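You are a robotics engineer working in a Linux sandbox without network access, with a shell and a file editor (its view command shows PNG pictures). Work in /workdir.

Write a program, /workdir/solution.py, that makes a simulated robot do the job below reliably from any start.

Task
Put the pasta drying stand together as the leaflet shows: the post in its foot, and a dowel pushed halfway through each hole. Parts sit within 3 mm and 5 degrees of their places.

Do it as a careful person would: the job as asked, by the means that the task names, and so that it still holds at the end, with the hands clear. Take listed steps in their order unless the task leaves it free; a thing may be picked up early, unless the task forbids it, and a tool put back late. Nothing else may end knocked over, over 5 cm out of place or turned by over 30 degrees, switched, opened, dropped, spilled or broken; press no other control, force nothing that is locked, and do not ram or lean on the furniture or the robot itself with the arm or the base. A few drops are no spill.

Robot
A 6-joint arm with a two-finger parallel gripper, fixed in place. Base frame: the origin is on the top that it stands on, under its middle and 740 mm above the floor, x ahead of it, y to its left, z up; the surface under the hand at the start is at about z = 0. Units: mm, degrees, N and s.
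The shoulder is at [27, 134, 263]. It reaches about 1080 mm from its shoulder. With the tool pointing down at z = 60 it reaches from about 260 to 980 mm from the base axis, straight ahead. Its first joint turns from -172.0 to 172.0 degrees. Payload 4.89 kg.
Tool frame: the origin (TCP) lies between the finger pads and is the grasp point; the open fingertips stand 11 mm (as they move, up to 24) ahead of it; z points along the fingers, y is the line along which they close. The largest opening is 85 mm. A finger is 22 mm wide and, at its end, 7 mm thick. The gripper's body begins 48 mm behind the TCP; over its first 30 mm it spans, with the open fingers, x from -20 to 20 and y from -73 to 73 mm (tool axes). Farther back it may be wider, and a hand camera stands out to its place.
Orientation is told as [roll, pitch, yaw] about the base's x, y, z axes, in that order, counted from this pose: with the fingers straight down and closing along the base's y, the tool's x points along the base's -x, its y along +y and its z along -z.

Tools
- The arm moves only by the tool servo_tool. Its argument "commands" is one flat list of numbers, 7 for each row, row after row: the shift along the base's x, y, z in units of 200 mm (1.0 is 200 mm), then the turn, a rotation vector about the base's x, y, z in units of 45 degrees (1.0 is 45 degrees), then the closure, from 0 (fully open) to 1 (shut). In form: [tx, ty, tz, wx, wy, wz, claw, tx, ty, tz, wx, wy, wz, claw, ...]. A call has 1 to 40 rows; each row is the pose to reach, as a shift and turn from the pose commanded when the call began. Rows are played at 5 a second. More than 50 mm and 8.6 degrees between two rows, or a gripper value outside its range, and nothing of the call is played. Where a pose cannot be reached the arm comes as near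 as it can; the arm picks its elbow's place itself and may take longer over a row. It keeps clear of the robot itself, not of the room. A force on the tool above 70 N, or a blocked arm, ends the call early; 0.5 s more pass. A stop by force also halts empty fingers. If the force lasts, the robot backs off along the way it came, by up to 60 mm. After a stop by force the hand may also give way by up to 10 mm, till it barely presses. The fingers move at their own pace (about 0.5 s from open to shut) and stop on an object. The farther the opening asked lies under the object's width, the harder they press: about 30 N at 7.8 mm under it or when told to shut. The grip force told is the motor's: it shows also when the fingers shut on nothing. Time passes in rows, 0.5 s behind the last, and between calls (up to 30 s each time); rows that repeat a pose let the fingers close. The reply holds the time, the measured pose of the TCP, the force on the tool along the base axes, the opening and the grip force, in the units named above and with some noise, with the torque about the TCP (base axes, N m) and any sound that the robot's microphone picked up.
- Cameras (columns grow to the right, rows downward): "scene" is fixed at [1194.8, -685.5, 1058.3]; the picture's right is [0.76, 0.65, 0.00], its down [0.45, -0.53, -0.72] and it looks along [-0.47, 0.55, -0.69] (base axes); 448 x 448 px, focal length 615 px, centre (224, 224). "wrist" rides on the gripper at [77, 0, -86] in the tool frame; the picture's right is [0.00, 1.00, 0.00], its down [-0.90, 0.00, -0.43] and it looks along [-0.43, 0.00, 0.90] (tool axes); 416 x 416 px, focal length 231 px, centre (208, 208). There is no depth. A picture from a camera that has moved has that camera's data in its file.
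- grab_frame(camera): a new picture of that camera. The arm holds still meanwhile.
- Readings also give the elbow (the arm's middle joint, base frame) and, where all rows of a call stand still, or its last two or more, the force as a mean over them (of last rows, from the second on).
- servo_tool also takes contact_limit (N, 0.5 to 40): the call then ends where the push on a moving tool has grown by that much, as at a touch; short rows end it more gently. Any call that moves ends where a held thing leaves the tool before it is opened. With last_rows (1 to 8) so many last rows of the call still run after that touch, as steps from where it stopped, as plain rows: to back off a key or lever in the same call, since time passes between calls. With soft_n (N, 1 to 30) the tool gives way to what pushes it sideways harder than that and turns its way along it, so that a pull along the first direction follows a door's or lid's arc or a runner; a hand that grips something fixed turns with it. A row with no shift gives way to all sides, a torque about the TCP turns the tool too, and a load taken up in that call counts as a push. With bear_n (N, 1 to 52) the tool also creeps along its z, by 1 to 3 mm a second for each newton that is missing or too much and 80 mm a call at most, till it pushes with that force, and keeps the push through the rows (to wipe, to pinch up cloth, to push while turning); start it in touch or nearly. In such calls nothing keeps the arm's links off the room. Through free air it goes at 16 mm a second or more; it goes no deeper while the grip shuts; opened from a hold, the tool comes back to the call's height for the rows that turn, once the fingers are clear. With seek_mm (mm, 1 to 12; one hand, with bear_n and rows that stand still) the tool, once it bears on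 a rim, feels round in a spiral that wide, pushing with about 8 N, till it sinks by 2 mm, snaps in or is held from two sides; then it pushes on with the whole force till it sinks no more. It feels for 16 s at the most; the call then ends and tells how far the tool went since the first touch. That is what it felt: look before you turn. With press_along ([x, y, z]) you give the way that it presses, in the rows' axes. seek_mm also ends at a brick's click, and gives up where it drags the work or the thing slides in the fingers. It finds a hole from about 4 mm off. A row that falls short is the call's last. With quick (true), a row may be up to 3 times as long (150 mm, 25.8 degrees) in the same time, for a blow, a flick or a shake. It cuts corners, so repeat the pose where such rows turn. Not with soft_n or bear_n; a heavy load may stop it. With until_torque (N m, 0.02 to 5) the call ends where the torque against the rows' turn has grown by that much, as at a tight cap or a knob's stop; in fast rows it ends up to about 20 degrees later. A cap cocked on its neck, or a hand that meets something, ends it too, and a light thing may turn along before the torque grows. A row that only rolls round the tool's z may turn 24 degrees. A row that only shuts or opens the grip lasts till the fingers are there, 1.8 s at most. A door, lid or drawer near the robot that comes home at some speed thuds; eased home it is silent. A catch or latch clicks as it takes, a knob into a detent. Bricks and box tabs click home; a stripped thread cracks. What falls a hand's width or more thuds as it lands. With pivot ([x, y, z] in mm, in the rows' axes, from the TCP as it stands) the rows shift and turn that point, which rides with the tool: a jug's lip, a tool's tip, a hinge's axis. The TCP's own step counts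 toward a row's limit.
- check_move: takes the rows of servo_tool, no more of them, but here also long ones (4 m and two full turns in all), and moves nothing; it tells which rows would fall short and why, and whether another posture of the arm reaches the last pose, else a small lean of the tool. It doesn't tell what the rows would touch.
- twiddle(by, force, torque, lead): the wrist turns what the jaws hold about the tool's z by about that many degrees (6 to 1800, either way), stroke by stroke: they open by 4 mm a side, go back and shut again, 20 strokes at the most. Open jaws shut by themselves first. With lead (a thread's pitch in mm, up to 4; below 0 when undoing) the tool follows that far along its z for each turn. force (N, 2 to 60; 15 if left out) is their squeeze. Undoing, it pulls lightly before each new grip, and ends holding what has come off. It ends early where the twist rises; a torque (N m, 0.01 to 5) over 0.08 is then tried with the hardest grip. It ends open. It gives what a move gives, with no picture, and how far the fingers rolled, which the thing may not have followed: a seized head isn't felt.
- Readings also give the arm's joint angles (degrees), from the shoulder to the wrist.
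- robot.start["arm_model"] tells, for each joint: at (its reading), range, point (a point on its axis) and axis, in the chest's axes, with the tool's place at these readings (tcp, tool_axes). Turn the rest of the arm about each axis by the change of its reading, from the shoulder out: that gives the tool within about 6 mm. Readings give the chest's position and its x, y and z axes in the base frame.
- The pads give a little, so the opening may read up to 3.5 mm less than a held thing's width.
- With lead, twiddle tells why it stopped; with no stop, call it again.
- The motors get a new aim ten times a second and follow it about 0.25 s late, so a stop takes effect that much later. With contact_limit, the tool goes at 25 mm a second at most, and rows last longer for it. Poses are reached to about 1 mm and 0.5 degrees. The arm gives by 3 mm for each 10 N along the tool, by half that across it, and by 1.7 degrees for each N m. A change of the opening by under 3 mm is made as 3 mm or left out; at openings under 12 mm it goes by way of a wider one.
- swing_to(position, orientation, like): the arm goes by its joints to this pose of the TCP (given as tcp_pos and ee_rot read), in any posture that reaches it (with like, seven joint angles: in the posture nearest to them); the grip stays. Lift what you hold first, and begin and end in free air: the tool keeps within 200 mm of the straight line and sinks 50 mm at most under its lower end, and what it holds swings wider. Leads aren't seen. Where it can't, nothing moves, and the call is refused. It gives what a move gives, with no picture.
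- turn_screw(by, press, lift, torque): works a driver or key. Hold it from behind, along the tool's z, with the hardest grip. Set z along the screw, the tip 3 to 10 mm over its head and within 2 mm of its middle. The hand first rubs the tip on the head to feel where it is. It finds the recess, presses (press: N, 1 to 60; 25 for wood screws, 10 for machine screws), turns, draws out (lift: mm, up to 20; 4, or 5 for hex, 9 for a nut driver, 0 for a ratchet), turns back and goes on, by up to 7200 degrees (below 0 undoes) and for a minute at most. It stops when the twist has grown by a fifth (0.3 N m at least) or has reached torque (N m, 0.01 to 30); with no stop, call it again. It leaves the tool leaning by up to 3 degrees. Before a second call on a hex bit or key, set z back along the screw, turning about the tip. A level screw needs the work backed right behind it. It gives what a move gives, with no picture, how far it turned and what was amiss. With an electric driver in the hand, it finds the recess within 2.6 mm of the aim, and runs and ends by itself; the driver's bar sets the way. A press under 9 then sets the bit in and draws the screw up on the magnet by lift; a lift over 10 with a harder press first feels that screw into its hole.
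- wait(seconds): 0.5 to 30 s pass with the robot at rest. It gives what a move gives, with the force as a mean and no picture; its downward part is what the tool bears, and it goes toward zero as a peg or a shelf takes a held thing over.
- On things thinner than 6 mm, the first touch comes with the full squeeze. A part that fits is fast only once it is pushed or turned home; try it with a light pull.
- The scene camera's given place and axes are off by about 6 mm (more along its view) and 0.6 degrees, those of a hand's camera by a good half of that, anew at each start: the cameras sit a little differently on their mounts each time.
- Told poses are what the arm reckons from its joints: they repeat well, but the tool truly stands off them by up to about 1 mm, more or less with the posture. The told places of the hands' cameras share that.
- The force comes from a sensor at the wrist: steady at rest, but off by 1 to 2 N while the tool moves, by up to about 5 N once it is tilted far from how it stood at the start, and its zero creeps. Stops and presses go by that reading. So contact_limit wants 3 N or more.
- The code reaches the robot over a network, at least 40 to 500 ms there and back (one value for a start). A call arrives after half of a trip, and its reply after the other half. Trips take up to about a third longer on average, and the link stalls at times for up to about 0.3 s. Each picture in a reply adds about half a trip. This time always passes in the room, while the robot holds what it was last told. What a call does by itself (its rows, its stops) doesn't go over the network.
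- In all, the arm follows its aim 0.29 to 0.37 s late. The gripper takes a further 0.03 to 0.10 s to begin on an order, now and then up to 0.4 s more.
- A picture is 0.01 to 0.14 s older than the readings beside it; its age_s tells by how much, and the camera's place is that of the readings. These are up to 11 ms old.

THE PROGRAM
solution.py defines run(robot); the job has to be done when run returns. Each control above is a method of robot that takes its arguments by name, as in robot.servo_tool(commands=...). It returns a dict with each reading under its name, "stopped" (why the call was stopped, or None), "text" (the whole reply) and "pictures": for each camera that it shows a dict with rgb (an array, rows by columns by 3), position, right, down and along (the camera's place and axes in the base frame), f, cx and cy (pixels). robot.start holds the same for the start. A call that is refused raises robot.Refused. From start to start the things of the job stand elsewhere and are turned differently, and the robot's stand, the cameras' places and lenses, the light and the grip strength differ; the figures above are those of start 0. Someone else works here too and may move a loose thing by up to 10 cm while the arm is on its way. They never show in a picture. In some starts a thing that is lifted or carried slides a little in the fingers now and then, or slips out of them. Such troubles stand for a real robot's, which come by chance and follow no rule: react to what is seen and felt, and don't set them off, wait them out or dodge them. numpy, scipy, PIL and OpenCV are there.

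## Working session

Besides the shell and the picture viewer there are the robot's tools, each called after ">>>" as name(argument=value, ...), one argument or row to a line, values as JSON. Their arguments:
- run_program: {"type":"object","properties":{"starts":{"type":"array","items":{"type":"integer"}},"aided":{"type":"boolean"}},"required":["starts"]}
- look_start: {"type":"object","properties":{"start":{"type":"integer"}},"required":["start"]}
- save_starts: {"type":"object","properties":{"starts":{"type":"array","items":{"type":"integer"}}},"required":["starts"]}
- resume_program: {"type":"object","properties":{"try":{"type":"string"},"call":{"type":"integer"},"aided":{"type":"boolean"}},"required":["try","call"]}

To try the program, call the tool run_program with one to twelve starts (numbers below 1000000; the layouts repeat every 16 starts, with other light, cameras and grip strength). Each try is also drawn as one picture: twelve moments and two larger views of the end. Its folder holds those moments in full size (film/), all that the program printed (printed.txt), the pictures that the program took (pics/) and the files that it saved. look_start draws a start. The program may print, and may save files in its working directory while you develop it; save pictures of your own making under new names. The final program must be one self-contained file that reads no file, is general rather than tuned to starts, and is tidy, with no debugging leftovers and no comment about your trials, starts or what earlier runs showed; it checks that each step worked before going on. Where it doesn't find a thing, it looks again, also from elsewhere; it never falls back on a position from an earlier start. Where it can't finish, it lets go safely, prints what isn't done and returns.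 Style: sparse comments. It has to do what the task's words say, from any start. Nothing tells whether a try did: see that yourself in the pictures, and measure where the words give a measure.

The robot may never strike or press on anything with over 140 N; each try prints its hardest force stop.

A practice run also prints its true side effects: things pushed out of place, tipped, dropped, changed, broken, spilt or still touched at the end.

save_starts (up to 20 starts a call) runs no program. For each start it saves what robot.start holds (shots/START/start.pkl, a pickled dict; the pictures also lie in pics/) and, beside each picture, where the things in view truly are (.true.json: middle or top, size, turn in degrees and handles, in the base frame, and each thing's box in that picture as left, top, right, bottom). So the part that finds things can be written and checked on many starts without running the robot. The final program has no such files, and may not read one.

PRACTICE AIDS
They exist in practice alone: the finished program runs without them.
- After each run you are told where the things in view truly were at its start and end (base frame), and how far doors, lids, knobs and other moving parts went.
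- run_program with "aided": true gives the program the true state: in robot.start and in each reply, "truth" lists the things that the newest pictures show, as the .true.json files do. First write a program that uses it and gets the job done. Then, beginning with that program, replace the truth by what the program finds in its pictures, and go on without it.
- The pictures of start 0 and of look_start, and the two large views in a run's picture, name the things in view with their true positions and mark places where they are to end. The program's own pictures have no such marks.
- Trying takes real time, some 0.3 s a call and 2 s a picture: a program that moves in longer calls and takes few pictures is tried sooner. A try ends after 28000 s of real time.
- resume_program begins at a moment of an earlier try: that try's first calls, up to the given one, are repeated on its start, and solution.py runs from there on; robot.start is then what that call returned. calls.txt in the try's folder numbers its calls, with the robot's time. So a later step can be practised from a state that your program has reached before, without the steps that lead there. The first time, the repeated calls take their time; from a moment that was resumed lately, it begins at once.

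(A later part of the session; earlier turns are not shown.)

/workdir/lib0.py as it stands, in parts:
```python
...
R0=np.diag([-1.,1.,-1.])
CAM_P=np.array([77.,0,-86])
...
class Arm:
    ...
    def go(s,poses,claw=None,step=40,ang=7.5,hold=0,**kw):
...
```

>>> run_program(
  starts=[1],
  aided=true,
)

```text
start 1: the program ran to its end; ended at 56 s after 32 calls; force stops 0; side effects: pasta post is still touched; picture: runs/005_start1/film.png
truly, at the start (base frame, mm): round foot middle [393.0, -391.0, 14.0], turned -126.0 degrees; drilled post middle [525.0, -237.0, 143.0], turned 35.0 degrees; dowel middle [712.0, -489.0, 21.0], turned 136.0 degrees; dowel middle [680.0, -524.0, 21.0], turned 136.0 degrees; dowel middle [649.0, -556.0, 21.0], turned 136.0 degrees; dowel middle [430.0, -54.0, 21.0], turned 114.0 degrees; dowel middle [387.0, -73.0, 21.0], turned 114.0 degrees; dowel middle [346.0, -91.0, 21.0], turned 114.0 degrees; dowel rest middle [387.0, -73.0, 11.0], turned 114.0 degrees
truly, at the end (base frame, mm): round foot middle [393.0, -391.0, 14.0], turned -126.0 degrees; drilled post middle [393.0, -391.0, 173.0], turned 54.0 degrees; dowel middle [712.0, -489.0, 21.0], turned 136.0 degrees; dowel middle [680.0, -524.0, 21.0], turned 136.0 degrees; dowel middle [649.0, -556.0, 21.0], turned 136.0 degrees; dowel middle [430.0, -54.0, 21.0], turned 114.0 degrees; dowel middle [387.0, -73.0, 21.0], turned 114.0 degrees; dowel middle [346.0, -91.0, 21.0], turned 114.0 degrees; leaflet middle [309.0, -639.0, 133.0], turned 138.0 degrees; post block middle [251.0, -258.0, 13.0], turned 135.0 degrees; dowel rest middle [680.0, -523.0, 11.0], turned 136.0 degrees; dowel rest middle [387.0, -73.0, 11.0], turned 114.0 degrees
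.9] [0.7, 0.3, 0.0] [0.11, -0.07, -0.01] 34.0 41.6 None [('mean force', [0.52, 0.21, -0.1])]
273 [393.1, -390.5, 273.3] [0.0, 0.2, -35.9] [0.3, 0.2, -1.0] [0.1, -0.09, -0.01] 34.0 41.2 None [('mean force', [0.19, 0.23, -0.89])]
270 [393.1, -390.6, 269.5] [0.0, 0.2, -35.9] [-0.1, -0.2, -0.9] [0.12, -0.11, 0.01] 34.0 41.4 None [('mean force', [-0.09, 0.04, -0.7])]
266 [393.4, -390.8, 266.1] [0.1, 0.2, -35.9] [0.3, 0.1, -1.1] [0.13, -0.04, 0.02] 34.0 42.0 None [('mean force', [0.34, 0.03, -1.11])]
262 [393.5, -390.8, 262.2] [0.0, 0.3, -35.9] [0.1, 0.1, -1.1] [0.09, -0.06, 0.02] 34.0 41.5 None [('mean force', [0.18, 0.2, -1.03])]
258 [393.5, -390.6, 258.5] [0.0, 0.2, -35.9] [0.1, 0.2, -1.4] [0.01, -0.07, 0.01] 34.0 41.4 None [('mean force', [0.06, 0.21, -1.2])]
256 [393.4, -390.7, 256.2] [0.0, 0.2, -35.9] [-0.1, -0.1, -1.0] [0.08, -0.07, 0.0] 34.0 41.5 None [('mean force', [-0.11, 0.02, -0.95])]
255 [393.4, -391.5, 255.1] [0.1, 0.3, -35.9] [0.4, 0.6, -0.9] [0.14, -0.06, 0.01] 34.0 41.8 None [('mean force', [0.16, 0.33, -0.76])]
254 [393.5, -391.4, 255.1] [0.1, 0.3, -35.9] [0.0, 0.7, 3.1] [0.16, -0.06, 0.01] 34.0 41.3 None [('mean force', [0.05, 0.78, 2.83])]
253 [393.6, -391.4, 255.1] [0.1, 0.3, -35.9] [-0.2, 0.9, 5.5] [0.17, -0.02, 0.01] 34.0 41.6 None [('mean force', [-0.2, 0.91, 5.32])]
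252 [393.0, -391.2, 255.1] [0.1, 0.1, -35.9] [0.2, 1.2, 7.4] [0.17, -0.09, 0.01] 34.0 41.4 None [('mean force', [0.19, 1.22, 7.41])]
[('round foot', [393.0, -391.0, 14.0], -126.0, 0), ('drilled post', [393.0, -391.0, 148.0], 54.0, 0)]
('up', 4) [392.9, -390.7, 256.1] [0.0, 0.2, -35.9] [0.5, 0.3, -1.3] [0.08, -0.03, 0.01] 34.0 41.3 None [('mean force', [0.41, 0.36, -1.0])]
('up', 8) [393.1, -390.8, 260.1] [0.0, 0.2, -35.9] [-0.2, 0.0, -1.7] [0.1, -0.11, 0.0] 34.0 41.5 None [('mean force', [-0.03, 0.2, -1.85])]
('up', 12) [393.0, -390.5, 264.2] [0.0, 0.2, -35.9] [-0.2, 0.2, -1.6] [0.09, -0.08, -0.02] 34.0 41.4 None [('mean force', [-0.07, 0.0, -1.6])]
('up', 16) [393.0, -390.7, 267.8] [0.0, 0.2, -35.9] [-0.4, 0.4, -1.7] [-0.02, -0.12, 0.0] 34.0 41.8 None [('mean force', [-0.24, 0.5, -1.76])]
('up', 22) [393.0, -390.4, 273.9] [-0.1, 0.3, -35.9] [-0.1, 0.3, -1.7] [0.01, -0.02, -0.01] 34.0 41.2 None [('mean force', [-0.06, 0.37, -1.92])]
('up', 28) [393.1, -390.7, 280.5] [-0.1, 0.2, -35.9] [0.3, 0.1, -1.5] [-0.02, 0.03, -0.01] 34.0 41.3 None [('mean force', [0.19, 0.05, -1.46])]
[('round foot', [393.0, -391.0, 14.0], -126.0, 0), ('drilled post', [393.0, -391.0, 173.0], 54.0, 0)]
```

```bash
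cd /workdir; cut -c1-330 $(ls -d runs/* | tail -1)/printed.txt
```

```text
time_s: 3.6
tcp_pos: [525.1, -237.2, 380.1]
ee_rot: [0.3, 0.1, -55.0]
ft_force: [0.0, 0.3, 0.2]
mean force: [-0.03, -0.07, 0.26]
ft_torque: [-0.04, 0.01, -0.01]
grip_width: 85.1
grasp_force: 0.0
joint angles: [-42.0, 2.4, 0.0, 97.2, 99.6, 89.7, 13.0]
elbow: [77.9, -7.0, 687.9]
joints allow a turn about the tool's z of: [160.0, -180.0]
chest position: [0.1, 0.0, 263.0]
chest axes: [[1.0, 0.0, 0.0], [0.0, 1.0, 0.0], [0.0, 0.0, 1.0]]
['stopped', 'text', 'time_s', 'tcp_pos', 'ee_rot', 'ft_force', 'mean force', 'ft_torque', 'grip_width', 'grasp_force', 'joint angles', 'elbow', "joints allow a turn about the tool's z of", 'chest position', 'chest axes', 'truth', 'pictures']
[('round foot', [393.0, -391.0, 14.0], -126.0, 0), ('drilled post', [525.0, -237.0, 143.0], 35.0, 0)]
pre [524.5, -237.4, 250.0] [0.3, 0.1, -55.0] [-0.5, 0.1, 0.7] [0.01, -0.08, 0.01] 85.1 0.0 None [('mean force', [-0.03, -0.17, 0.15])]
grip [524.5, -237.4, 250.1] [0.3, 0.1, -55.0] [-0.4, -0.2, 0.3] [0.03, -0.05, 0.01] 34.0 41.5 None [('mean force', [-0.52, -0.01, 0.62])]
lift [524.5, -237.1, 300.1] [0.3, 0.1, -55.0] [0.0, 0.1, -1.2] [-0.02, 0.02, -0.01] 34.0 41.4 None [('mean force', [-0.07, 0.3, -1.03])]
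[('round foot', [393.0, -391.0, 14.0], -126.0, 0), ('drilled post', [525.0, -237.0, 192.0], 35.0, 0)]
over [392.4, -390.6, 299.9] [-0.1, 0.2, -35.9] [0.5, 0.1, -1.0] [-0.01, 0.08, 0.0] 34.0 41.6 None [('mean force', [-0.04, -0.09, -1.23])]
[('round foot', [393.0, -391.0, 14.0], -126.0, 0), ('drilled post', [391.0, -391.0, 192.0], 54.0, 0)]
282 [392.6, -391.1, 282.3] [-0.1, 0.2, -35.9] [-0.1, 0.2, -0.9] [-0.03, -0.02, 0.0] 34.0 41.2 None [('mean force', [-0.09, 0.05, -1.03])]
280 [392.8, -391.1, 280.2] [-0.1, 0.2, -35.9] [0.1, 0.2, -0.7] [-0.03, 0.0, -0.01] 34.0 41.6 None [('mean force', [0.04, 0.19, -0.94])]
278 [392.6, -390.7, 278.4] [-0.1, 0.2, -35.9] [0.4, -0.1, -0.9] [0.01, 0.06, 0.0] 34.0 42.0 None [('mean force', [0.37, 0.0, -1.07])]
277 [392.5, -390.8, 277.0] [0.0, 0.2, -35.9] [0.3, 0.1, -0.8] [0.04, 0.0, -0.01] 34.0 41.9 None [('mean force', [0.45, 0.06, -0.67])]
276 [392.7, -390.9, 276.4] [0.0, 0.2, -35.9] [0.4, 0.0, -0.5] [0.1, -0.02, 0.0] 34.0 41.9 None [('mean force', [0.53, 0.15, -0.51])]
275 [392.8, -390.6, 274.9] [0.1, 0.2, -35.9] [0.7, 0.3, 0.0] [0.11, -0.07, -0.01] 34.0 41.6 None [('mean force', [0.52, 0.21, -0.1])]
273 [393.1, -390.5, 273.3] [0.0, 0.2, -35.9] [0.3, 0.2, -1.0] [0.1, -0.09, -0.01] 34.0 41.2 None [('mean force', [0.19, 0.23, -0.89])]
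270 [393.1, -390.6, 269.5] [0.0, 0.2, -35.9] [-0.1, -0.2, -0.9] [0.12, -0.11, 0.01] 34.0 41.4 None [('mean force', [-0.09, 0.04, -0.7])]
266 [393.4, -390.8, 266.1] [0.1, 0.2, -35.9] [0.3, 0.1, -1.1] [0.13, -0.04, 0.02] 34.0 42.0 None [('mean force', [0.34, 0.03, -1.11])]
262 [393.5, -390.8, 262.2] [0.0, 0.3, -35.9] [0.1, 0.1, -1.1] [0.09, -0.06, 0.02] 34.0 41.5 None [('mean force', [0.18, 0.2, -1.03])]
258 [393.5, -390.6, 258.5] [0.0, 0.2, -35.9] [0.1, 0.2, -1.4] [0.01, -0.07, 0.01] 34.0 41.4 None [('mean force', [0.06, 0.21, -1.2])]
256 [393.4, -390.7, 256.2] [0.0, 0.2, -35.9] [-0.1, -0.1, -1.0] [0.08, -0.07, 0.0] 34.0 41.5 None [('mean force', [-0.11, 0.02, -0.95])]
255 [393.4, -391.5, 255.1] [0.1, 0.3, -35.9] [0.4, 0.6, -0.9] [0.14, -0.06, 0.01] 34.0 41.8 None [('mean force', [0.16, 0.33, -0.76])]
254 [393.5, -391.4, 255.1] [0.1, 0.3, -35.9] [0.0, 0.7, 3.1] [0.16, -0.06, 0.01] 34.0 41.3 None [('mean force', [0.05, 0.78, 2.83])]
253 [393.6, -391.4, 255.1] [0.1, 0.3, -35.9] [-0.2, 0.9, 5.5] [0.17, -0.02, 0.01] 34.0 41.6 None [('mean force', [-0.2, 0.91, 5.32])]
252 [393.0, -391.2, 255.1] [0.1, 0.1, -35.9] [0.2, 1.2, 7.4] [0.17, -0.09, 0.01] 34.0 41.4 None [('mean force', [0.19, 1.22, 7.41])]
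[('round foot', [393.0, -391.0, 14.0], -126.0, 0), ('drilled post', [393.0, -391.0, 148.0], 54.0, 0)]
('up', 4) [392.9, -390.7, 256.1] [0.0, 0.2, -35.9] [0.5, 0.3, -1.3] [0.08, -0.03, 0.01] 34.0 41.3 None [('mean force', [0.41, 0.36, -1.0])]
('up', 8) [393.1, -390.8, 260.1] [0.0, 0.2, -35.9] [-0.2, 0.0, -1.7] [0.1, -0.11, 0.0] 34.0 41.5 None [('mean force', [-0.03, 0.2, -1.85])]
('up', 12) [393.0, -390.5, 264.2] [0.0, 0.2, -35.9] [-0.2, 0.2, -1.6] [0.09, -0.08, -0.02] 34.0 41.4 None [('mean force', [-0.07, 0.0, -1.6])]
('up', 16) [393.0, -390.7, 267.8] [0.0, 0.2, -35.9] [-0.4, 0.4, -1.7] [-0.02, -0.12, 0.0] 34.0 41.8 None [('mean force', [-0.24, 0.5, -1.76])]
('up', 22) [393.0, -390.4, 273.9] [-0.1, 0.3, -35.9] [-0.1, 0.3, -1.7] [0.01, -0.02, -0.01] 34.0 41.2 None [('mean force', [-0.06, 0.37, -1.92])]
('up', 28) [393.1, -390.7, 280.5] [-0.1, 0.2, -35.9] [0.3, 0.1, -1.5] [-0.02, 0.03, -0.01] 34.0 41.3 None [('mean force', [0.19, 0.05, -1.46])]
[('round foot', [393.0, -391.0, 14.0], -126.0, 0), ('drilled post', [393.0, -391.0, 173.0], 54.0, 0)]
```

```bash
cd /workdir; grep -n servo runs/005_start1/calls.txt | sed -n 18,24p; cat > solution.py <<'EOF'
import sys; sys.path.insert(0,'/workdir')
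from lib0 import *
np.set_printoptions(precision=2,suppress=True,linewidth=200)
def Rz(a): return Rot.from_euler('z',a,degrees=True).as_matrix()
def Ry(a): return Rot.from_euler('y',a,degrees=True).as_matrix()
def az(a): return np.array([np.cos(np.radians(a)),np.sin(np.radians(a)),0])
def run(robot):
    a=Arm(robot); log=[]; f=open('out.txt','w'); a.p=np.array([393,-391,255.]); a.R=Rz(-36)@R0
    def rep(tag):
        r=a.last; print(tag,r['tcp_pos'],r['ee_rot'],r.get('mean force'),r['ft_torque'],r['grip_width'],r['stopped'],file=f,flush=True)
    def pic(tag):
        g=robot.grab_frame(camera='wrist'); log.append((tag,a.last,g['pictures']['wrist'])); 
        print(len(log)-1,[ (t['name'][:5],t['centre'],t['yaw'],t['tilt']) for t in g['truth'] if t['name'] in('round foot','drilled post') or t['centre'][2]>30 and t['name']=='dowel'],file=f,flush=True)
    def look(tgt,yaw,pitch,dist,tag,off=12):
        R=Rz(yaw)@Ry(pitch)@R0
        ray=R@np.array([-np.sin(np.radians(off)),0,np.cos(np.radians(off))])
        a.go([(np.array(tgt)-ray*dist-R@CAM_P,R)],hold=2); pic(tag)
    a.go([(a.p,a.R)],claw=0,hold=3)
    a.go([(a.p+[0,0,120],a.R)])
    c=np.array([393,-391,0.])
    look(c+[0,0,190],-111,-30,230,'post')
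    look(c+[0,0,190],-141,-45,190,'post')
    look(c+[0,0,28],-141,-10,300,'post')
    a.go([([430,-150,300],Rz(-66)@Ry(-25)@R0)])
    R=Rz(-66)@Ry(-25)@R0; u=az(-66); g=np.array([430,-54,21.])-42*u; p=g-12*R[:,2]
    a.go([(p+[0,0,60],R)],claw=0.62,hold=2); pic('pre')
    a.go([(p,R)],hold=4); rep('down'); pic('down')
    a.go([(p,R)],claw=1,hold=5); rep('grip'); pic('grip')
    a.go([(p+[0,0,110],R)],hold=4); rep('lift'); pic('lift')
    u=az(-111); R=Rz(-111)@Ry(-25)@R0
    def at(d,dz=0,dl=0): return c+[0,0,127+dz]+u*(d-172)-12*R[:,2]+dl*az(-21)
    a.go([(at(-80),R)],hold=4); rep('far'); pic('far')
    a.go([(at(-30,-12),R)],hold=4); rep('below'); pic('below')
    a.go([(at(-30),R)],hold=4); rep('near'); pic('near')
    a.go([(at(-20),R)],hold=4); rep('near'); pic('near')
    pickle.dump(log,open('log.pkl','wb'))
EOF
```

```text
21:21 38.6 s servo_tool
22:22 40.5 s servo_tool
23:23 42.4 s servo_tool
24:24 44.2 s servo_tool
26:26 46.3 s servo_tool
27:27 48.1 s servo_tool
28:28 50.0 s servo_tool
```

>>> resume_program(
  try="005_start1",
  call=22,
  aided=true,
)

```text
start 1: the program ran to its end; ended at 76 s after 25 calls; force stops 0; side effects: pasta dowel3 is still touched; picture: runs/006_start1/film.png
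truly, at the start (base frame, mm): round foot middle [393.0, -391.0, 14.0], turned -126.0 degrees; drilled post middle [525.0, -237.0, 143.0], turned 35.0 degrees; dowel middle [712.0, -489.0, 21.0], turned 136.0 degrees; dowel middle [680.0, -524.0, 21.0], turned 136.0 degrees; dowel middle [649.0, -556.0, 21.0], turned 136.0 degrees; dowel middle [430.0, -54.0, 21.0], turned 114.0 degrees; dowel middle [387.0, -73.0, 21.0], turned 114.0 degrees; dowel middle [346.0, -91.0, 21.0], turned 114.0 degrees; dowel rest middle [387.0, -73.0, 11.0], turned 114.0 degrees
truly, at the end (base frame, mm): round foot middle [393.0, -391.0, 14.0], turned -126.0 degrees; drilled post middle [392.0, -391.0, 148.0], turned 54.0 degrees; dowel middle [712.0, -489.0, 21.0], turned 136.0 degrees; dowel middle [680.0, -524.0, 21.0], turned 136.0 degrees; dowel middle [649.0, -556.0, 21.0], turned 136.0 degrees; dowel middle [447.0, -251.0, 126.0], turned 69.0 degrees; dowel middle [387.0, -73.0, 21.0], turned 114.0 degrees; dowel middle [346.0, -91.0, 21.0], turned 114.0 degrees; dowel rest middle [387.0, -73.0, 11.0], turned 114.0 degrees; post block middle [251.0, -258.0, 13.0], turned 135.0 degrees; dowel rest middle [680.0, -523.0, 11.0], turned 136.0 degrees
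```

```bash
cd /workdir; D=$(ls -d runs/* | tail -1); echo $D; cat $D/out.txt; cat > showlog.py <<'EOF'
import sys,pickle,cv2,numpy as np
L=pickle.load(open(sys.argv[1]+'/log.pkl','rb')); sel=[int(x) for x in sys.argv[2:]]; ims=[]
for i in sel:
    im=L[i][2]['rgb'][:,:,::-1].copy(); im=(255*(im/255.)**0.8).astype(np.uint8)
    cv2.putText(im,str(i)+L[i][0],(4,14),0,0.5,(255,0,0),1); ims.append(im)
while len(ims)%4: ims.append(ims[0]*0)
cv2.imwrite('view/a.png',np.vstack([np.hstack(ims[k:k+4]) for k in range(0,len(ims),4)]))
EOF
python3 showlog.py $D 0 1 3 5 6 7 8 10; tail -3 $D/calls.txt
```

```text
runs/006_start1
0 [('round', [393.0, -391.0, 14.0], -126.0, 0), ('drill', [392.0, -391.0, 148.0], 54.0, 0)]
1 [('round', [393.0, -391.0, 14.0], -126.0, 0), ('drill', [392.0, -391.0, 148.0], 54.0, 0)]
2 [('round', [393.0, -391.0, 14.0], -126.0, 0), ('drill', [392.0, -391.0, 148.0], 54.0, 0)]
3 [('round', [393.0, -391.0, 14.0], -126.0, 0), ('drill', [392.0, -391.0, 148.0], 54.0, 0)]
down [410.1, -11.2, 31.4] [0.0, -24.9, -65.9] [0.21, 0.44, 0.36] [-0.01, 0.01, 0.01] 32.4 None
4 [('round', [393.0, -391.0, 14.0], -126.0, 0), ('drill', [392.0, -391.0, 148.0], 54.0, 0)]
grip [410.2, -11.2, 31.5] [0.0, -24.9, -65.9] [0.07, 0.49, 0.37] [-0.03, 0.01, 0.0] 9.5 None
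5 [('round', [393.0, -391.0, 14.0], -126.0, 0), ('drill', [392.0, -391.0, 148.0], 54.0, 0)]
lift [410.1, -10.9, 140.8] [0.0, -24.9, -65.9] [0.09, 0.36, -0.85] [-0.09, 0.0, -0.01] 9.5 None
6 [('round', [393.0, -391.0, 14.0], -126.0, 0), ('drill', [392.0, -391.0, 148.0], 54.0, 0), ('dowel', [430.0, -54.0, 130.0], 114.0, 9)]
far [484.3, -150.9, 137.3] [0.3, -24.8, -111.1] [0.1, -0.44, -0.26] [0.07, -0.02, 0.02] 9.5 None
7 [('round', [393.0, -391.0, 14.0], -126.0, 0), ('drill', [392.0, -391.0, 148.0], 54.0, 0), ('dowel', [468.0, -195.0, 127.0], 69.0, 9)]
below [466.6, -197.2, 124.8] [0.3, -24.8, -111.1] [0.33, -0.42, -0.19] [0.01, 0.04, 0.01] 9.5 None
8 [('round', [393.0, -391.0, 14.0], -126.0, 0), ('drill', [392.0, -391.0, 148.0], 54.0, 0), ('dowel', [450.0, -241.0, 115.0], 69.0, 9)]
near [466.5, -197.2, 136.9] [0.3, -24.8, -111.1] [0.1, -0.29, -0.86] [0.01, 0.02, -0.02] 9.5 None
9 [('round', [393.0, -391.0, 14.0], -126.0, 0), ('drill', [392.0, -391.0, 148.0], 54.0, 0), ('dowel', [450.0, -241.0, 126.0], 69.0, 9)]
near [463.5, -206.7, 136.8] [0.3, -24.8, -111.1] [-0.22, 0.02, -0.38] [-0.03, -0.04, 0.03] 9.5 None
10 [('round', [393.0, -391.0, 14.0], -126.0, 0), ('drill', [392.0, -391.0, 148.0], 54.0, 0), ('dowel', [447.0, -251.0, 126.0], 69.0, 9)]
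45 74.0 s grab_frame
46 76.0 s servo_tool
47 76.2 s grab_frame
```

View /workdir/view/a.png

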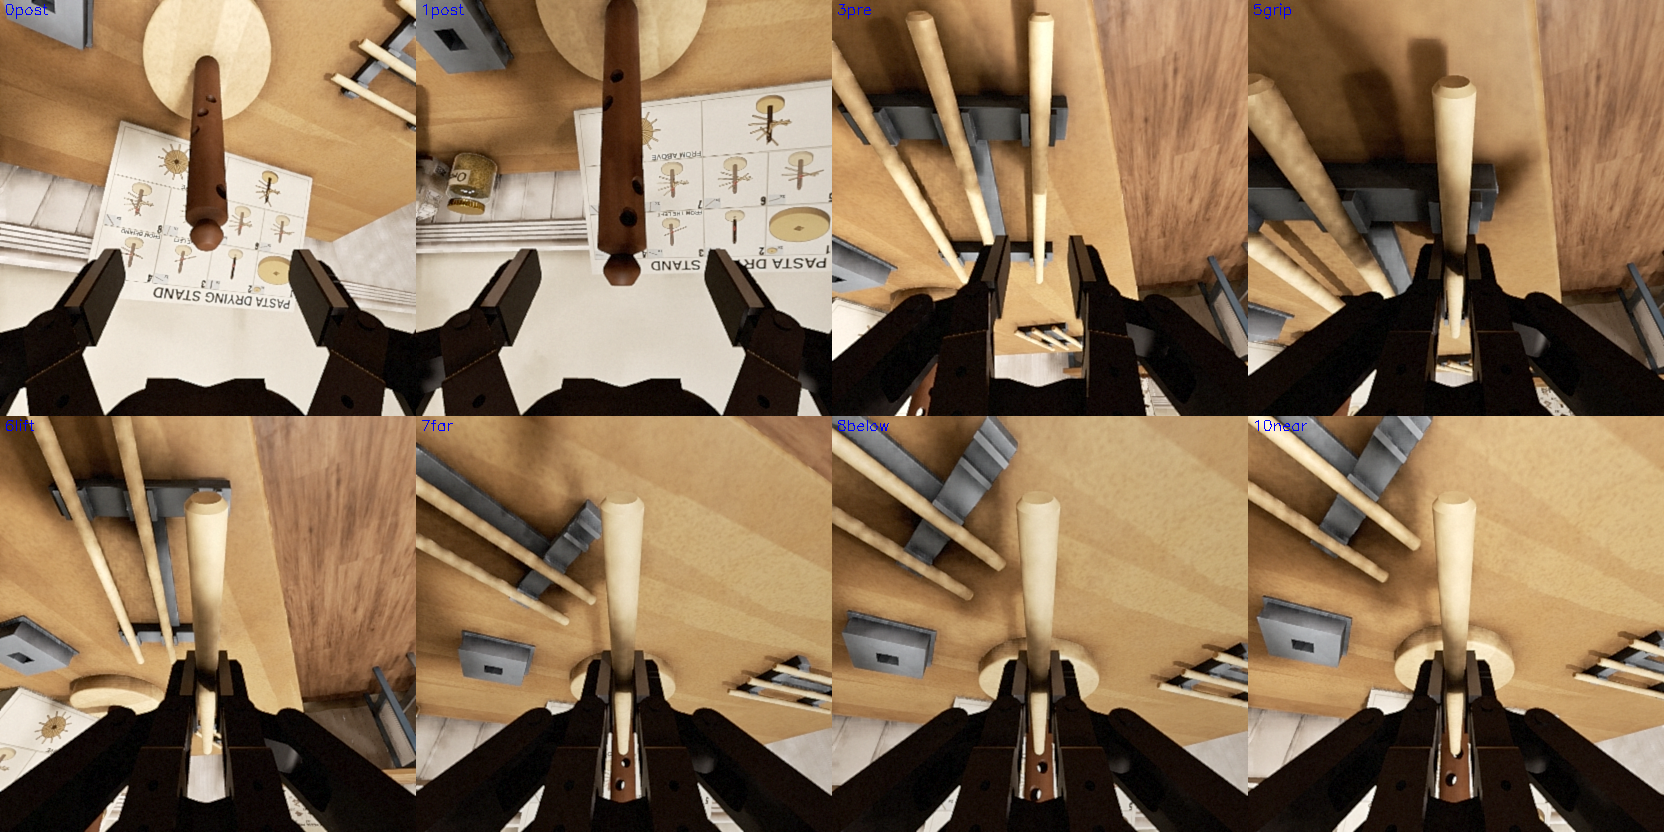

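```bash
cd /workdir; python3 - <<'EOF'
import pickle,cv2,numpy as np
L=pickle.load(open('runs/006_start1/log.pkl','rb'))
def crop(i,x,y,w,h,s):
    im=L[i][2]['rgb'][y:y+h,x:x+w,::-1].copy(); im=(255*(im/255.)**0.7).astype(np.uint8)
    return cv2.resize(im,None,fx=s,fy=s,interpolation=cv2.INTER_CUBIC)
cv2.imwrite('view/a.png',np.hstack([crop(i,182,300,50,90,6) for i in (6,7,8,9,10)]))
EOF
cat > solution.py <<'EOF'
import sys; sys.path.insert(0,'/workdir')
from lib0 import *
np.set_printoptions(precision=2,suppress=True,linewidth=200)
def Rz(a): return Rot.from_euler('z',a,degrees=True).as_matrix()
def Ry(a): return Rot.from_euler('y',a,degrees=True).as_matrix()
def az(a): return np.array([np.cos(np.radians(a)),np.sin(np.radians(a)),0])
def run(robot):
    a=Arm(robot); log=[]; f=open('out.txt','w'); c=np.array([392.5,-391,0.])
    u=az(-111); l=az(-21); B=np.array([u,l,[0,0,1]]); R=Rz(-111)@Ry(-25)@R0
    def at(d,dz=0,dl=0): return c+[0,0,127+dz]+u*(d-172)-12*R[:,2]+dl*az(-21)
    a.p=at(-20)+[.5,0,0]; a.R=R; a.claw=1
    def rep(tag):
        r=a.last; print(tag,B@(np.array(r['tcp_pos'])-at(0)),B@np.array(r.get('mean force')),B@np.array(r['ft_torque']),r['stopped'],file=f,flush=True)
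    def pic(tag):
        g=robot.grab_frame(camera='wrist'); log.append((tag,a.last,g['pictures']['wrist'])); 
        print(len(log)-1,[ (t['name'][:5],t['centre'],t['yaw'],t['tilt']) for t in g['truth'] if t['name'] in('round foot','drilled post') or t['centre'][2]>30 and t['name']=='dowel'],file=f,flush=True)
    for dz,dl,ds in ((0,0,(-20,-16,-13,-8,0,10,14,18,25,50,80,110,130)),(3,0,(-20,-17,-16,-15,-14,-13,-11,-5,10,15,25,60)),(0,3,(-20,-17,-16,-15,-14,-13,-11,-5,10,15,25,60)),(-7,0,(-20,-18,-17,-16,-15,-14,-12,-9))):
        print('offset',dz,dl,file=f)
        for d in ds:
            a.go([(at(d,dz,dl),R)],hold=5,step=8); rep(d)
        pic('in')
        a.go([(at(-25,dz,dl),R)],hold=2,step=8); pic('out')
    pickle.dump(log,open('log.pkl','wb'))
EOF
```

```text
(no output)
```

View /workdir/view/a.png

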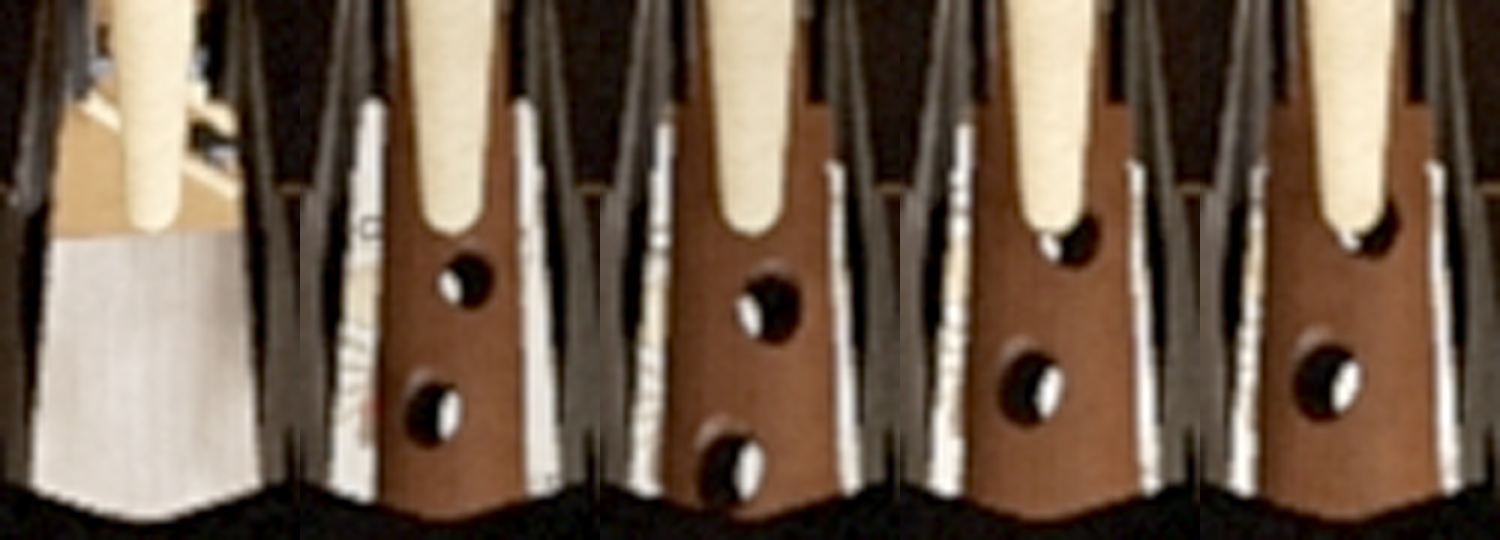

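>>> resume_program(
  try="006_start1",
  call=47,
  aided=true,
)

```text
start 1: the program ran to its end; ended at 189 s after 57 calls; force stops 0; side effects: pasta dowel3 is still touched; picture: runs/007_start1/film.png
truly, at the start (base frame, mm): round foot middle [393.0, -391.0, 14.0], turned -126.0 degrees; drilled post middle [525.0, -237.0, 143.0], turned 35.0 degrees; dowel middle [712.0, -489.0, 21.0], turned 136.0 degrees; dowel middle [680.0, -524.0, 21.0], turned 136.0 degrees; dowel middle [649.0, -556.0, 21.0], turned 136.0 degrees; dowel middle [430.0, -54.0, 21.0], turned 114.0 degrees; dowel middle [387.0, -73.0, 21.0], turned 114.0 degrees; dowel middle [346.0, -91.0, 21.0], turned 114.0 degrees; dowel rest middle [387.0, -73.0, 11.0], turned 114.0 degrees
truly, at the end (base frame, mm): round foot middle [365.0, -498.0, 14.0], turned -132.0 degrees; drilled post middle [365.0, -498.0, 148.0], turned 47.0 degrees; dowel middle [712.0, -489.0, 21.0], turned 136.0 degrees; dowel middle [680.0, -524.0, 21.0], turned 136.0 degrees; dowel middle [649.0, -556.0, 21.0], turned 136.0 degrees; dowel middle [447.0, -246.0, 124.0], turned 69.0 degrees; dowel middle [387.0, -73.0, 21.0], turned 114.0 degrees; dowel middle [346.0, -91.0, 21.0], turned 114.0 degrees; dowel rest middle [387.0, -73.0, 11.0], turned 114.0 degrees; post block middle [251.0, -258.0, 13.0], turned 135.0 degrees; dowel rest middle [680.0, -523.0, 11.0], turned 136.0 degrees
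```

```bash
cd /workdir; D=$(ls -d runs/* | tail -1); echo $D; sed 's/ None//' $D/out.txt
```

```text
runs/007_start1
offset 0 0
-20 [-20.6    0.39  -0.98] [-0.01 -0.29 -0.4 ] [ 0.03 -0.02  0.04]
-16 [-16.3   -0.75  -1.18] [-0.49  0.08 -0.22] [ 0.01 -0.05  0.04]
-13 [-13.63  -0.47  -1.08] [-2.18  0.54 -0.07] [-0.01 -0.03  0.06]
-8 [-8.66 -0.28 -0.68] [-2.55  0.22 -0.03] [-0.01 -0.08  0.08]
0 [-0.48 -0.67 -0.48] [-2.41  0.36 -0.32] [-0.06 -0.06  0.02]
10 [ 9.31 -0.23 -0.48] [-2.09  0.08 -0.4 ] [-0.02  0.02 -0.01]
14 [13.64 -0.07 -0.18] [-2.76  0.05 -0.17] [-0.02 -0.06 -0.01]
18 [17.23  0.34 -0.38] [-2.22  0.28 -0.1 ] [-0.02 -0.03 -0.01]
25 [24.07 -0.46 -0.98] [-2.34 -0.01 -0.09] [-0.01 -0.07  0.  ]
50 [49.35 -0.18 -0.48] [-1.89 -0.24 -0.01] [ 0.02  0.05 -0.01]
80 [79.23 -0.71 -0.18] [-3.28  0.45 -0.44] [0.01 0.01 0.08]
110 [109.63  -0.39   0.42] [-4.2   0.55  1.37] [ 0.06 -0.33  0.19]
130 [129.59   0.09   0.42] [-3.46  0.53  0.99] [-0.   -0.28  0.08]
0 [('round', [358.0, -498.0, 34.0], -130.0, 14), ('drill', [340.0, -532.0, 163.0], 50.0, 17), ('dowel', [393.0, -391.0, 133.0], 69.0, 13)]
1 [('round', [365.0, -498.0, 14.0], -132.0, 0), ('drill', [365.0, -498.0, 148.0], 47.0, 0), ('dowel', [448.0, -245.0, 131.0], 69.0, 13)]
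offset 3 0
-20 [-20.09  -0.38   2.02] [ 0.23  0.3  -0.42] [-0.06 -0.02  0.  ]
-17 [-17.47  -0.23   1.82] [ 0.2   0.31 -0.32] [-0.02  0.02  0.02]
-16 [-16.11  -0.14   1.82] [-0.03  0.16 -0.28] [-0.01 -0.    0.01]
-15 [-15.03  -1.01   2.62] [-0.14  0.31 -0.19] [-0.09 -0.01 -0.02]
-14 [-14.39  -0.98   2.52] [-0.24  0.46 -0.28] [-0.06 -0.03 -0.02]
-13 [-13.19  -1.05   2.62] [-0.21  0.21 -0.24] [-0.02 -0.02  0.  ]
-11 [-11.42  -0.91   2.42] [ 0.07  0.36 -0.18] [-0.02  0.03 -0.02]
-5 [-5.01 -0.59  2.42] [ 0.23  0.34 -0.07] [-0.03  0.05  0.  ]
10 [ 9.81 -0.69  2.12] [-0.21  0.19 -0.13] [-0.05 -0.05  0.01]
15 [15.33 -0.28  2.22] [-0.43  0.05 -0.45] [-0.03 -0.06  0.01]
25 [25.19 -0.57  2.22] [-0.3   0.02 -0.19] [ 0.02 -0.02  0.02]
60 [59.65 -1.05  2.12] [-0.19  0.05 -0.29] [-0.   -0.04  0.03]
2 [('round', [365.0, -498.0, 14.0], -132.0, 0), ('drill', [365.0, -498.0, 148.0], 47.0, 0), ('dowel', [417.0, -325.0, 134.0], 69.0, 13)]
3 [('round', [365.0, -498.0, 14.0], -132.0, 0), ('drill', [365.0, -498.0, 148.0], 47.0, 0), ('dowel', [448.0, -246.0, 134.0], 69.0, 13)]
offset 0 3
-20 [-20.09   2.41  -1.08] [ 0.19 -0.04 -0.29] [ 0.05 -0.01  0.04]
-17 [-16.67   2.43  -1.18] [-0.3  -0.14 -0.17] [ 0.02 -0.03  0.03]
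-16 [-15.85   2.53  -0.78] [-0.15 -0.03  0.02] [ 0.03 -0.01  0.04]
-15 [-14.96   2.44  -1.08] [ 0.07  0.24 -0.02] [-0.03  0.04  0.02]
-14 [-13.89   1.89  -1.18] [-0.26  0.39 -0.19] [-0.07 -0.03  0.  ]
-13 [-13.89   1.89  -1.18] [-0.34  0.44 -0.2 ] [-0.02 -0.04  0.02]
-11 [-11.2    1.85  -1.38] [-0.12  0.12 -0.44] [-0.   -0.02  0.04]
-5 [-5.6   2.07 -1.38] [-0.21  0.19 -0.22] [-0.01 -0.    0.03]
10 [ 9.73  1.75 -0.98] [-0.02  0.46 -0.31] [-0.04 -0.04 -0.01]
15 [15.01  1.95 -0.98] [-0.14  0.13 -0.33] [ 0.01 -0.03  0.03]
25 [24.34  1.36 -0.88] [-0.25  0.01 -0.07] [-0.   -0.02  0.04]
60 [59.88  2.25 -0.88] [-0.32  0.31 -0.08] [-0.05 -0.05  0.01]
4 [('round', [365.0, -498.0, 14.0], -132.0, 0), ('drill', [365.0, -498.0, 148.0], 47.0, 0), ('dowel', [420.0, -326.0, 132.0], 69.0, 13)]
5 [('round', [365.0, -498.0, 14.0], -132.0, 0), ('drill', [365.0, -498.0, 148.0], 47.0, 0), ('dowel', [451.0, -247.0, 131.0], 69.0, 13)]
offset -7 0
-20 [-20.07  -0.7   -7.38] [-0.17  0.51  0.25] [-0.05  0.01  0.  ]
-18 [-18.24  -0.74  -7.38] [-0.31  0.16  0.14] [-0.02  0.    0.02]
-17 [-16.91  -0.56  -7.48] [-0.35  0.06  0.08] [-0.01 -0.05  0.02]
-16 [-15.87  -0.48  -7.48] [-0.28 -0.15  0.14] [ 0.04 -0.01  0.05]
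-15 [-15.87  -0.48  -7.48] [-0.29 -0.21  0.1 ] [ 0.03 -0.01  0.04]
-14 [-14.34  -1.39  -7.68] [-0.02  0.05 -0.3 ] [-0.02 -0.04  0.02]
-12 [-12.3   -1.14  -7.88] [-0.31  0.16 -0.4 ] [ 0.01 -0.06  0.02]
-9 [-9.1  -1.09 -8.08] [-0.32  0.09 -0.36] [-0.   -0.04  0.  ]
6 [('round', [365.0, -498.0, 14.0], -132.0, 0), ('drill', [365.0, -498.0, 148.0], 47.0, 0), ('dowel', [442.0, -260.0, 124.0], 69.0, 13)]
7 [('round', [365.0, -498.0, 14.0], -132.0, 0), ('drill', [365.0, -498.0, 148.0], 47.0, 0), ('dowel', [447.0, -246.0, 124.0], 69.0, 13)]
```

```bash
cd /workdir; python3 - <<'EOF'
s=open('solution.py').read()
s=s.replace("""    a.p=at(-20)+[.5,0,0]; a.R=R; a.claw=1
""","""    a.p=at(-20)+[.5,0,0]; a.R=R; a.claw=1
    a.go([(at(-45),R)])
    u=az(-126); l=az(-36); B=np.array([u,l,[0,0,1]]); R=Rz(-126)@Ry(-25)@R0
    def at(d,dz=0,dl=0): return c+[0,0,127.6+dz]+u*(d-172)-12*R[:,2]+dl*l
    a.go([(at(-45),R)])
""")
s=s.replace("(0,0,(-20,-16,-13,-8,0,10,14,18,25,50,80,110,130)),(3,0,(-20,-17,-16,-15,-14,-13,-11,-5,10,15,25,60)),(0,3,(-20,-17,-16,-15,-14,-13,-11,-5,10,15,25,60)),(-7,0,(-20,-18,-17,-16,-15,-14,-12,-9))",
 "(0,0,(-20,-15,-12,0,14,18,50,90,130)),(2.5,0,(-20,-15,-12,0,14,18,50,90)),(0,2.5,(-20,-15,-12,0,14,18,50,90))")
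s=s.replace("a.go([(at(d,dz,dl),R)],hold=5,step=8); rep(d)","a.go([(at(d,dz,dl),R)],hold=5,step=8); rep(d)\n            if d==-20: pic('near')")
open('solution.py','w').write(s)
EOF
```

```text
(no output)
```

>>> resume_program(
  try="006_start1",
  call=47,
  aided=true,
)

```text
start 1: the program ran to its end; ended at 153 s after 39 calls; force stops 0; side effects: pasta dowel3 is still touched; picture: runs/008_start1/film.png
truly, at the start (base frame, mm): round foot middle [393.0, -391.0, 14.0], turned -126.0 degrees; drilled post middle [525.0, -237.0, 143.0], turned 35.0 degrees; dowel middle [712.0, -489.0, 21.0], turned 136.0 degrees; dowel middle [680.0, -524.0, 21.0], turned 136.0 degrees; dowel middle [649.0, -556.0, 21.0], turned 136.0 degrees; dowel middle [430.0, -54.0, 21.0], turned 114.0 degrees; dowel middle [387.0, -73.0, 21.0], turned 114.0 degrees; dowel middle [346.0, -91.0, 21.0], turned 114.0 degrees; dowel rest middle [387.0, -73.0, 11.0], turned 114.0 degrees
truly, at the end (base frame, mm): round foot middle [332.0, -480.0, 14.0], turned -126.0 degrees; drilled post middle [332.0, -480.0, 148.0], turned 54.0 degrees; dowel middle [712.0, -489.0, 21.0], turned 136.0 degrees; dowel middle [680.0, -524.0, 21.0], turned 136.0 degrees; dowel middle [649.0, -556.0, 21.0], turned 136.0 degrees; dowel middle [486.0, -267.0, 128.0], turned 54.0 degrees; dowel middle [387.0, -73.0, 21.0], turned 114.0 degrees; dowel middle [346.0, -91.0, 21.0], turned 114.0 degrees; dowel rest middle [387.0, -73.0, 11.0], turned 114.0 degrees; post block middle [251.0, -258.0, 13.0], turned 135.0 degrees; dowel rest middle [680.0, -523.0, 11.0], turned 136.0 degrees
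```

```bash
cd /workdir; D=$(ls -d runs/* | tail -1); echo $D; sed 's/ None//' $D/out.txt
```

```text
runs/008_start1
offset 0 0
-20 [-20.1   -0.49  -1.18] [-0.1   0.33 -0.44] [-0.01 -0.05  0.01]
0 [('round', [393.0, -391.0, 14.0], -126.0, 0), ('drill', [392.0, -391.0, 148.0], 54.0, 0), ('dowel', [481.0, -270.0, 127.0], 54.0, 9)]
-15 [-15.15   0.02  -1.28] [ 0.08  0.25 -0.3 ] [-0.03 -0.02  0.  ]
-12 [-12.43   0.02  -0.78] [-0.63  0.24  0.53] [-0.03 -0.11 -0.01]
0 [-0.01 -0.23 -0.68] [-1.07  0.51  0.37] [-0.06 -0.09 -0.01]
14 [13.49 -0.44 -0.68] [-0.36  0.22 -0.25] [0.01 0.04 0.02]
18 [16.99  0.01 -0.28] [-2.62  0.16  0.58] [-0.02  0.06  0.  ]
50 [49.21 -0.44 -0.58] [-2.15  0.37  0.22] [-0.06  0.23 -0.02]
90 [89.69 -0.69 -0.48] [-2.91  0.3   0.59] [-0.03  0.23 -0.01]
130 [128.77   0.13  -0.08] [-6.06  0.8   1.92] [-0.    0.11  0.09]
1 [('round', [332.0, -480.0, 14.0], -126.0, 0), ('drill', [328.0, -482.0, 148.0], 54.0, 2), ('dowel', [394.0, -390.0, 129.0], 54.0, 8)]
2 [('round', [332.0, -480.0, 14.0], -126.0, 0), ('drill', [332.0, -475.0, 148.0], 54.0, 2), ('dowel', [484.0, -265.0, 128.0], 54.0, 8)]
offset 2.5 0
-20 [-20.1   -0.49   1.82] [ 0.21  0.09 -0.3 ] [-0.05  0.01  0.01]
3 [('round', [332.0, -480.0, 14.0], -126.0, 0), ('drill', [332.0, -475.0, 148.0], 54.0, 2), ('dowel', [481.0, -269.0, 131.0], 54.0, 8)]
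-15 [-15.09  -0.06   1.52] [-0.06  0.42 -0.23] [-0.04 -0.02  0.  ]
-12 [-12.3   -0.51   1.62] [-0.31  0.28 -0.08] [-0.05 -0.04  0.01]
0 [-0.34 -0.47  1.32] [-0.37 -0.14 -0.17] [-0.   -0.05  0.02]
14 [14.35 -0.43  1.32] [-0.1   0.14 -0.05] [-0.02 -0.03  0.  ]
18 [18.25 -0.19  1.82] [ 0.18  0.09 -0.23] [-0.01  0.    0.01]
50 [49.89 -0.19  1.42] [-0.08  0.39 -0.08] [-0.05  0.01 -0.01]
90 [89.61 -0.75  1.62] [ 0.33  0.31 -0.36] [-0.03  0.01  0.02]
4 [('round', [332.0, -480.0, 14.0], -126.0, 0), ('drill', [332.0, -480.0, 148.0], 54.0, 0), ('dowel', [416.0, -358.0, 131.0], 54.0, 8)]
5 [('round', [332.0, -480.0, 14.0], -126.0, 0), ('drill', [332.0, -480.0, 148.0], 54.0, 0), ('dowel', [484.0, -265.0, 131.0], 54.0, 8)]
offset 0 2.5
-20 [-20.44   1.86  -0.68] [ 0.28 -0.03  0.  ] [0.02 0.06 0.03]
6 [('round', [332.0, -480.0, 14.0], -126.0, 0), ('drill', [332.0, -480.0, 148.0], 54.0, 0), ('dowel', [483.0, -270.0, 128.0], 54.0, 8)]
-15 [-15.19   2.46  -0.58] [-0.13  0.08 -0.08] [-0.   -0.01  0.01]
-12 [-12.11   2.47  -0.68] [-0.23  0.23 -0.25] [-0.01 -0.05  0.01]
0 [-0.44  2.06 -1.18] [ 0.08  0.47 -0.26] [-0.06  0.02 -0.03]
14 [13.7   1.82 -0.38] [-0.15  0.45 -0.22] [-0.06 -0.03 -0.02]
18 [17.95  2.44 -0.48] [ 0.05  0.24 -0.36] [-0.01  0.02  0.01]
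50 [49.93  2.31 -0.88] [-0.12 -0.1  -0.19] [ 0.03 -0.03  0.04]
90 [89.95  1.84 -0.48] [-0.17  0.18 -0.05] [-0.01  0.    0.01]
7 [('round', [332.0, -480.0, 14.0], -126.0, 0), ('drill', [332.0, -480.0, 148.0], 54.0, 0), ('dowel', [418.0, -359.0, 129.0], 54.0, 8)]
8 [('round', [332.0, -480.0, 14.0], -126.0, 0), ('drill', [332.0, -480.0, 148.0], 54.0, 0), ('dowel', [486.0, -267.0, 128.0], 54.0, 8)]
```

```bash
cd /workdir; cat > solution.py <<'EOF'
import sys; sys.path.insert(0,'/workdir')
from lib0 import *
np.set_printoptions(precision=2,suppress=True,linewidth=200)
def Rz(a): return Rot.from_euler('z',a,degrees=True).as_matrix()
def Ry(a): return Rot.from_euler('y',a,degrees=True).as_matrix()
def az(a): return np.array([np.cos(np.radians(a)),np.sin(np.radians(a)),0])
def run(robot):
    a=Arm(robot); log=[]; f=open('out.txt','w'); c=np.array([393,-391,127.])
    R=Rz(-111)@Ry(-25)@R0
    a.p=c+az(-111)*(-192)-12*R[:,2]; a.R=R; a.claw=1
    a.go([(a.p-25*az(-111),R)])
    def pose(d,th,dz=0,dl=0,yaw=0):
        B=Rz(-126+yaw)@Ry(th); R=B@Ry(-25)@R0
        return c+[0,0,dz+0.7]+B@[d-172,dl,0]-12*R[:,2],R
    def truth():
        g=robot.grab_frame(camera='wrist'); return {t['name']:t for t in g['truth'] if t['name']!='dowel' or t['centre'][2]>30}
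    a.go([pose(-45,0)],hold=3)
    noise=[robot.wait(seconds=0.5) for i in range(25)]
    pickle.dump(noise,open('noise.pkl','wb'))
    B=Rz(-126)
    def wr():
        r=a.last; return np.r_[B.T@np.array(r['mean force']),B.T@np.array(r['ft_torque']),B.T@np.array(r['ft_force'])]
    for th,dz,dl,yaw in ((2,0.3,0,0),(1,0.3,0,0),(3,0.3,0,0),(0,0.5,0,0),(2,1.5,0,0),(2,-1,0,0),(2,.3,0,2),(2,.3,2,0),(4,0.3,0,0)):
        t=truth(); c[:2]=t['round foot']['centre'][:2]; 
        print('trial',th,dz,dl,yaw,[(k[:5],v['centre'],v['yaw'],v['tilt']) for k,v in t.items() if k in('round foot','drilled post','dowel')],file=f)
        a.go([pose(-45,th,dz,dl,yaw)]); a.go([pose(-24,th,dz,dl,yaw)],hold=6); w0=wr(); out=[]
        for d in (-14,-8,0,8,14,19,25,32,42,55):
            a.go([pose(d,th,dz,dl,yaw)],hold=4,step=5); w=wr()-w0; log.append((th,dz,dl,yaw,d,w,a.last))
            M=w[3:6]-np.cross([.063,0,-.136],w[6:]-w[:3])*-1*0
            out.append('%d:%.1f,%.1f,%.1f|%.2f,%.2f'%(d,*w[:3],w[4]+w[2]*(172-d)/1000,w[5]-w[1]*(172-d)/1000))
            if w[0]<-1.8: break
        print('  ',' '.join(out),file=f,flush=True)
        a.go([pose(d-3,th,dz,dl,yaw),pose(d-6,-1.5,dz,dl,0),pose(-20,-1.5,dz,dl,0),pose(-45,-1.5,dz,dl,0)],step=5)
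    pickle.dump(log,open('log.pkl','wb'))
EOF
```

```text
(no output)
```

>>> resume_program(
  try="006_start1",
  call=47,
  aided=true,
)

```text
start 1: the program ran to its end; ended at 329 s after 133 calls; force stops 0; side effects: pasta dowel3 is still touched; picture: runs/009_start1/film.png
truly, at the start (base frame, mm): round foot middle [393.0, -391.0, 14.0], turned -126.0 degrees; drilled post middle [525.0, -237.0, 143.0], turned 35.0 degrees; dowel middle [712.0, -489.0, 21.0], turned 136.0 degrees; dowel middle [680.0, -524.0, 21.0], turned 136.0 degrees; dowel middle [649.0, -556.0, 21.0], turned 136.0 degrees; dowel middle [430.0, -54.0, 21.0], turned 114.0 degrees; dowel middle [387.0, -73.0, 21.0], turned 114.0 degrees; dowel middle [346.0, -91.0, 21.0], turned 114.0 degrees; dowel rest middle [387.0, -73.0, 11.0], turned 114.0 degrees
truly, at the end (base frame, mm): round foot middle [389.0, -396.0, 14.0], turned -126.0 degrees; drilled post middle [389.0, -396.0, 148.0], turned 54.0 degrees; dowel middle [712.0, -489.0, 21.0], turned 136.0 degrees; dowel middle [680.0, -524.0, 21.0], turned 136.0 degrees; dowel middle [649.0, -556.0, 21.0], turned 136.0 degrees; dowel middle [493.0, -256.0, 123.0], turned 54.0 degrees; dowel middle [387.0, -73.0, 21.0], turned 114.0 degrees; dowel middle [346.0, -91.0, 21.0], turned 114.0 degrees; dowel rest middle [387.0, -73.0, 11.0], turned 114.0 degrees; post block middle [251.0, -258.0, 13.0], turned 135.0 degrees; dowel rest middle [680.0, -523.0, 11.0], turned 136.0 degrees
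```

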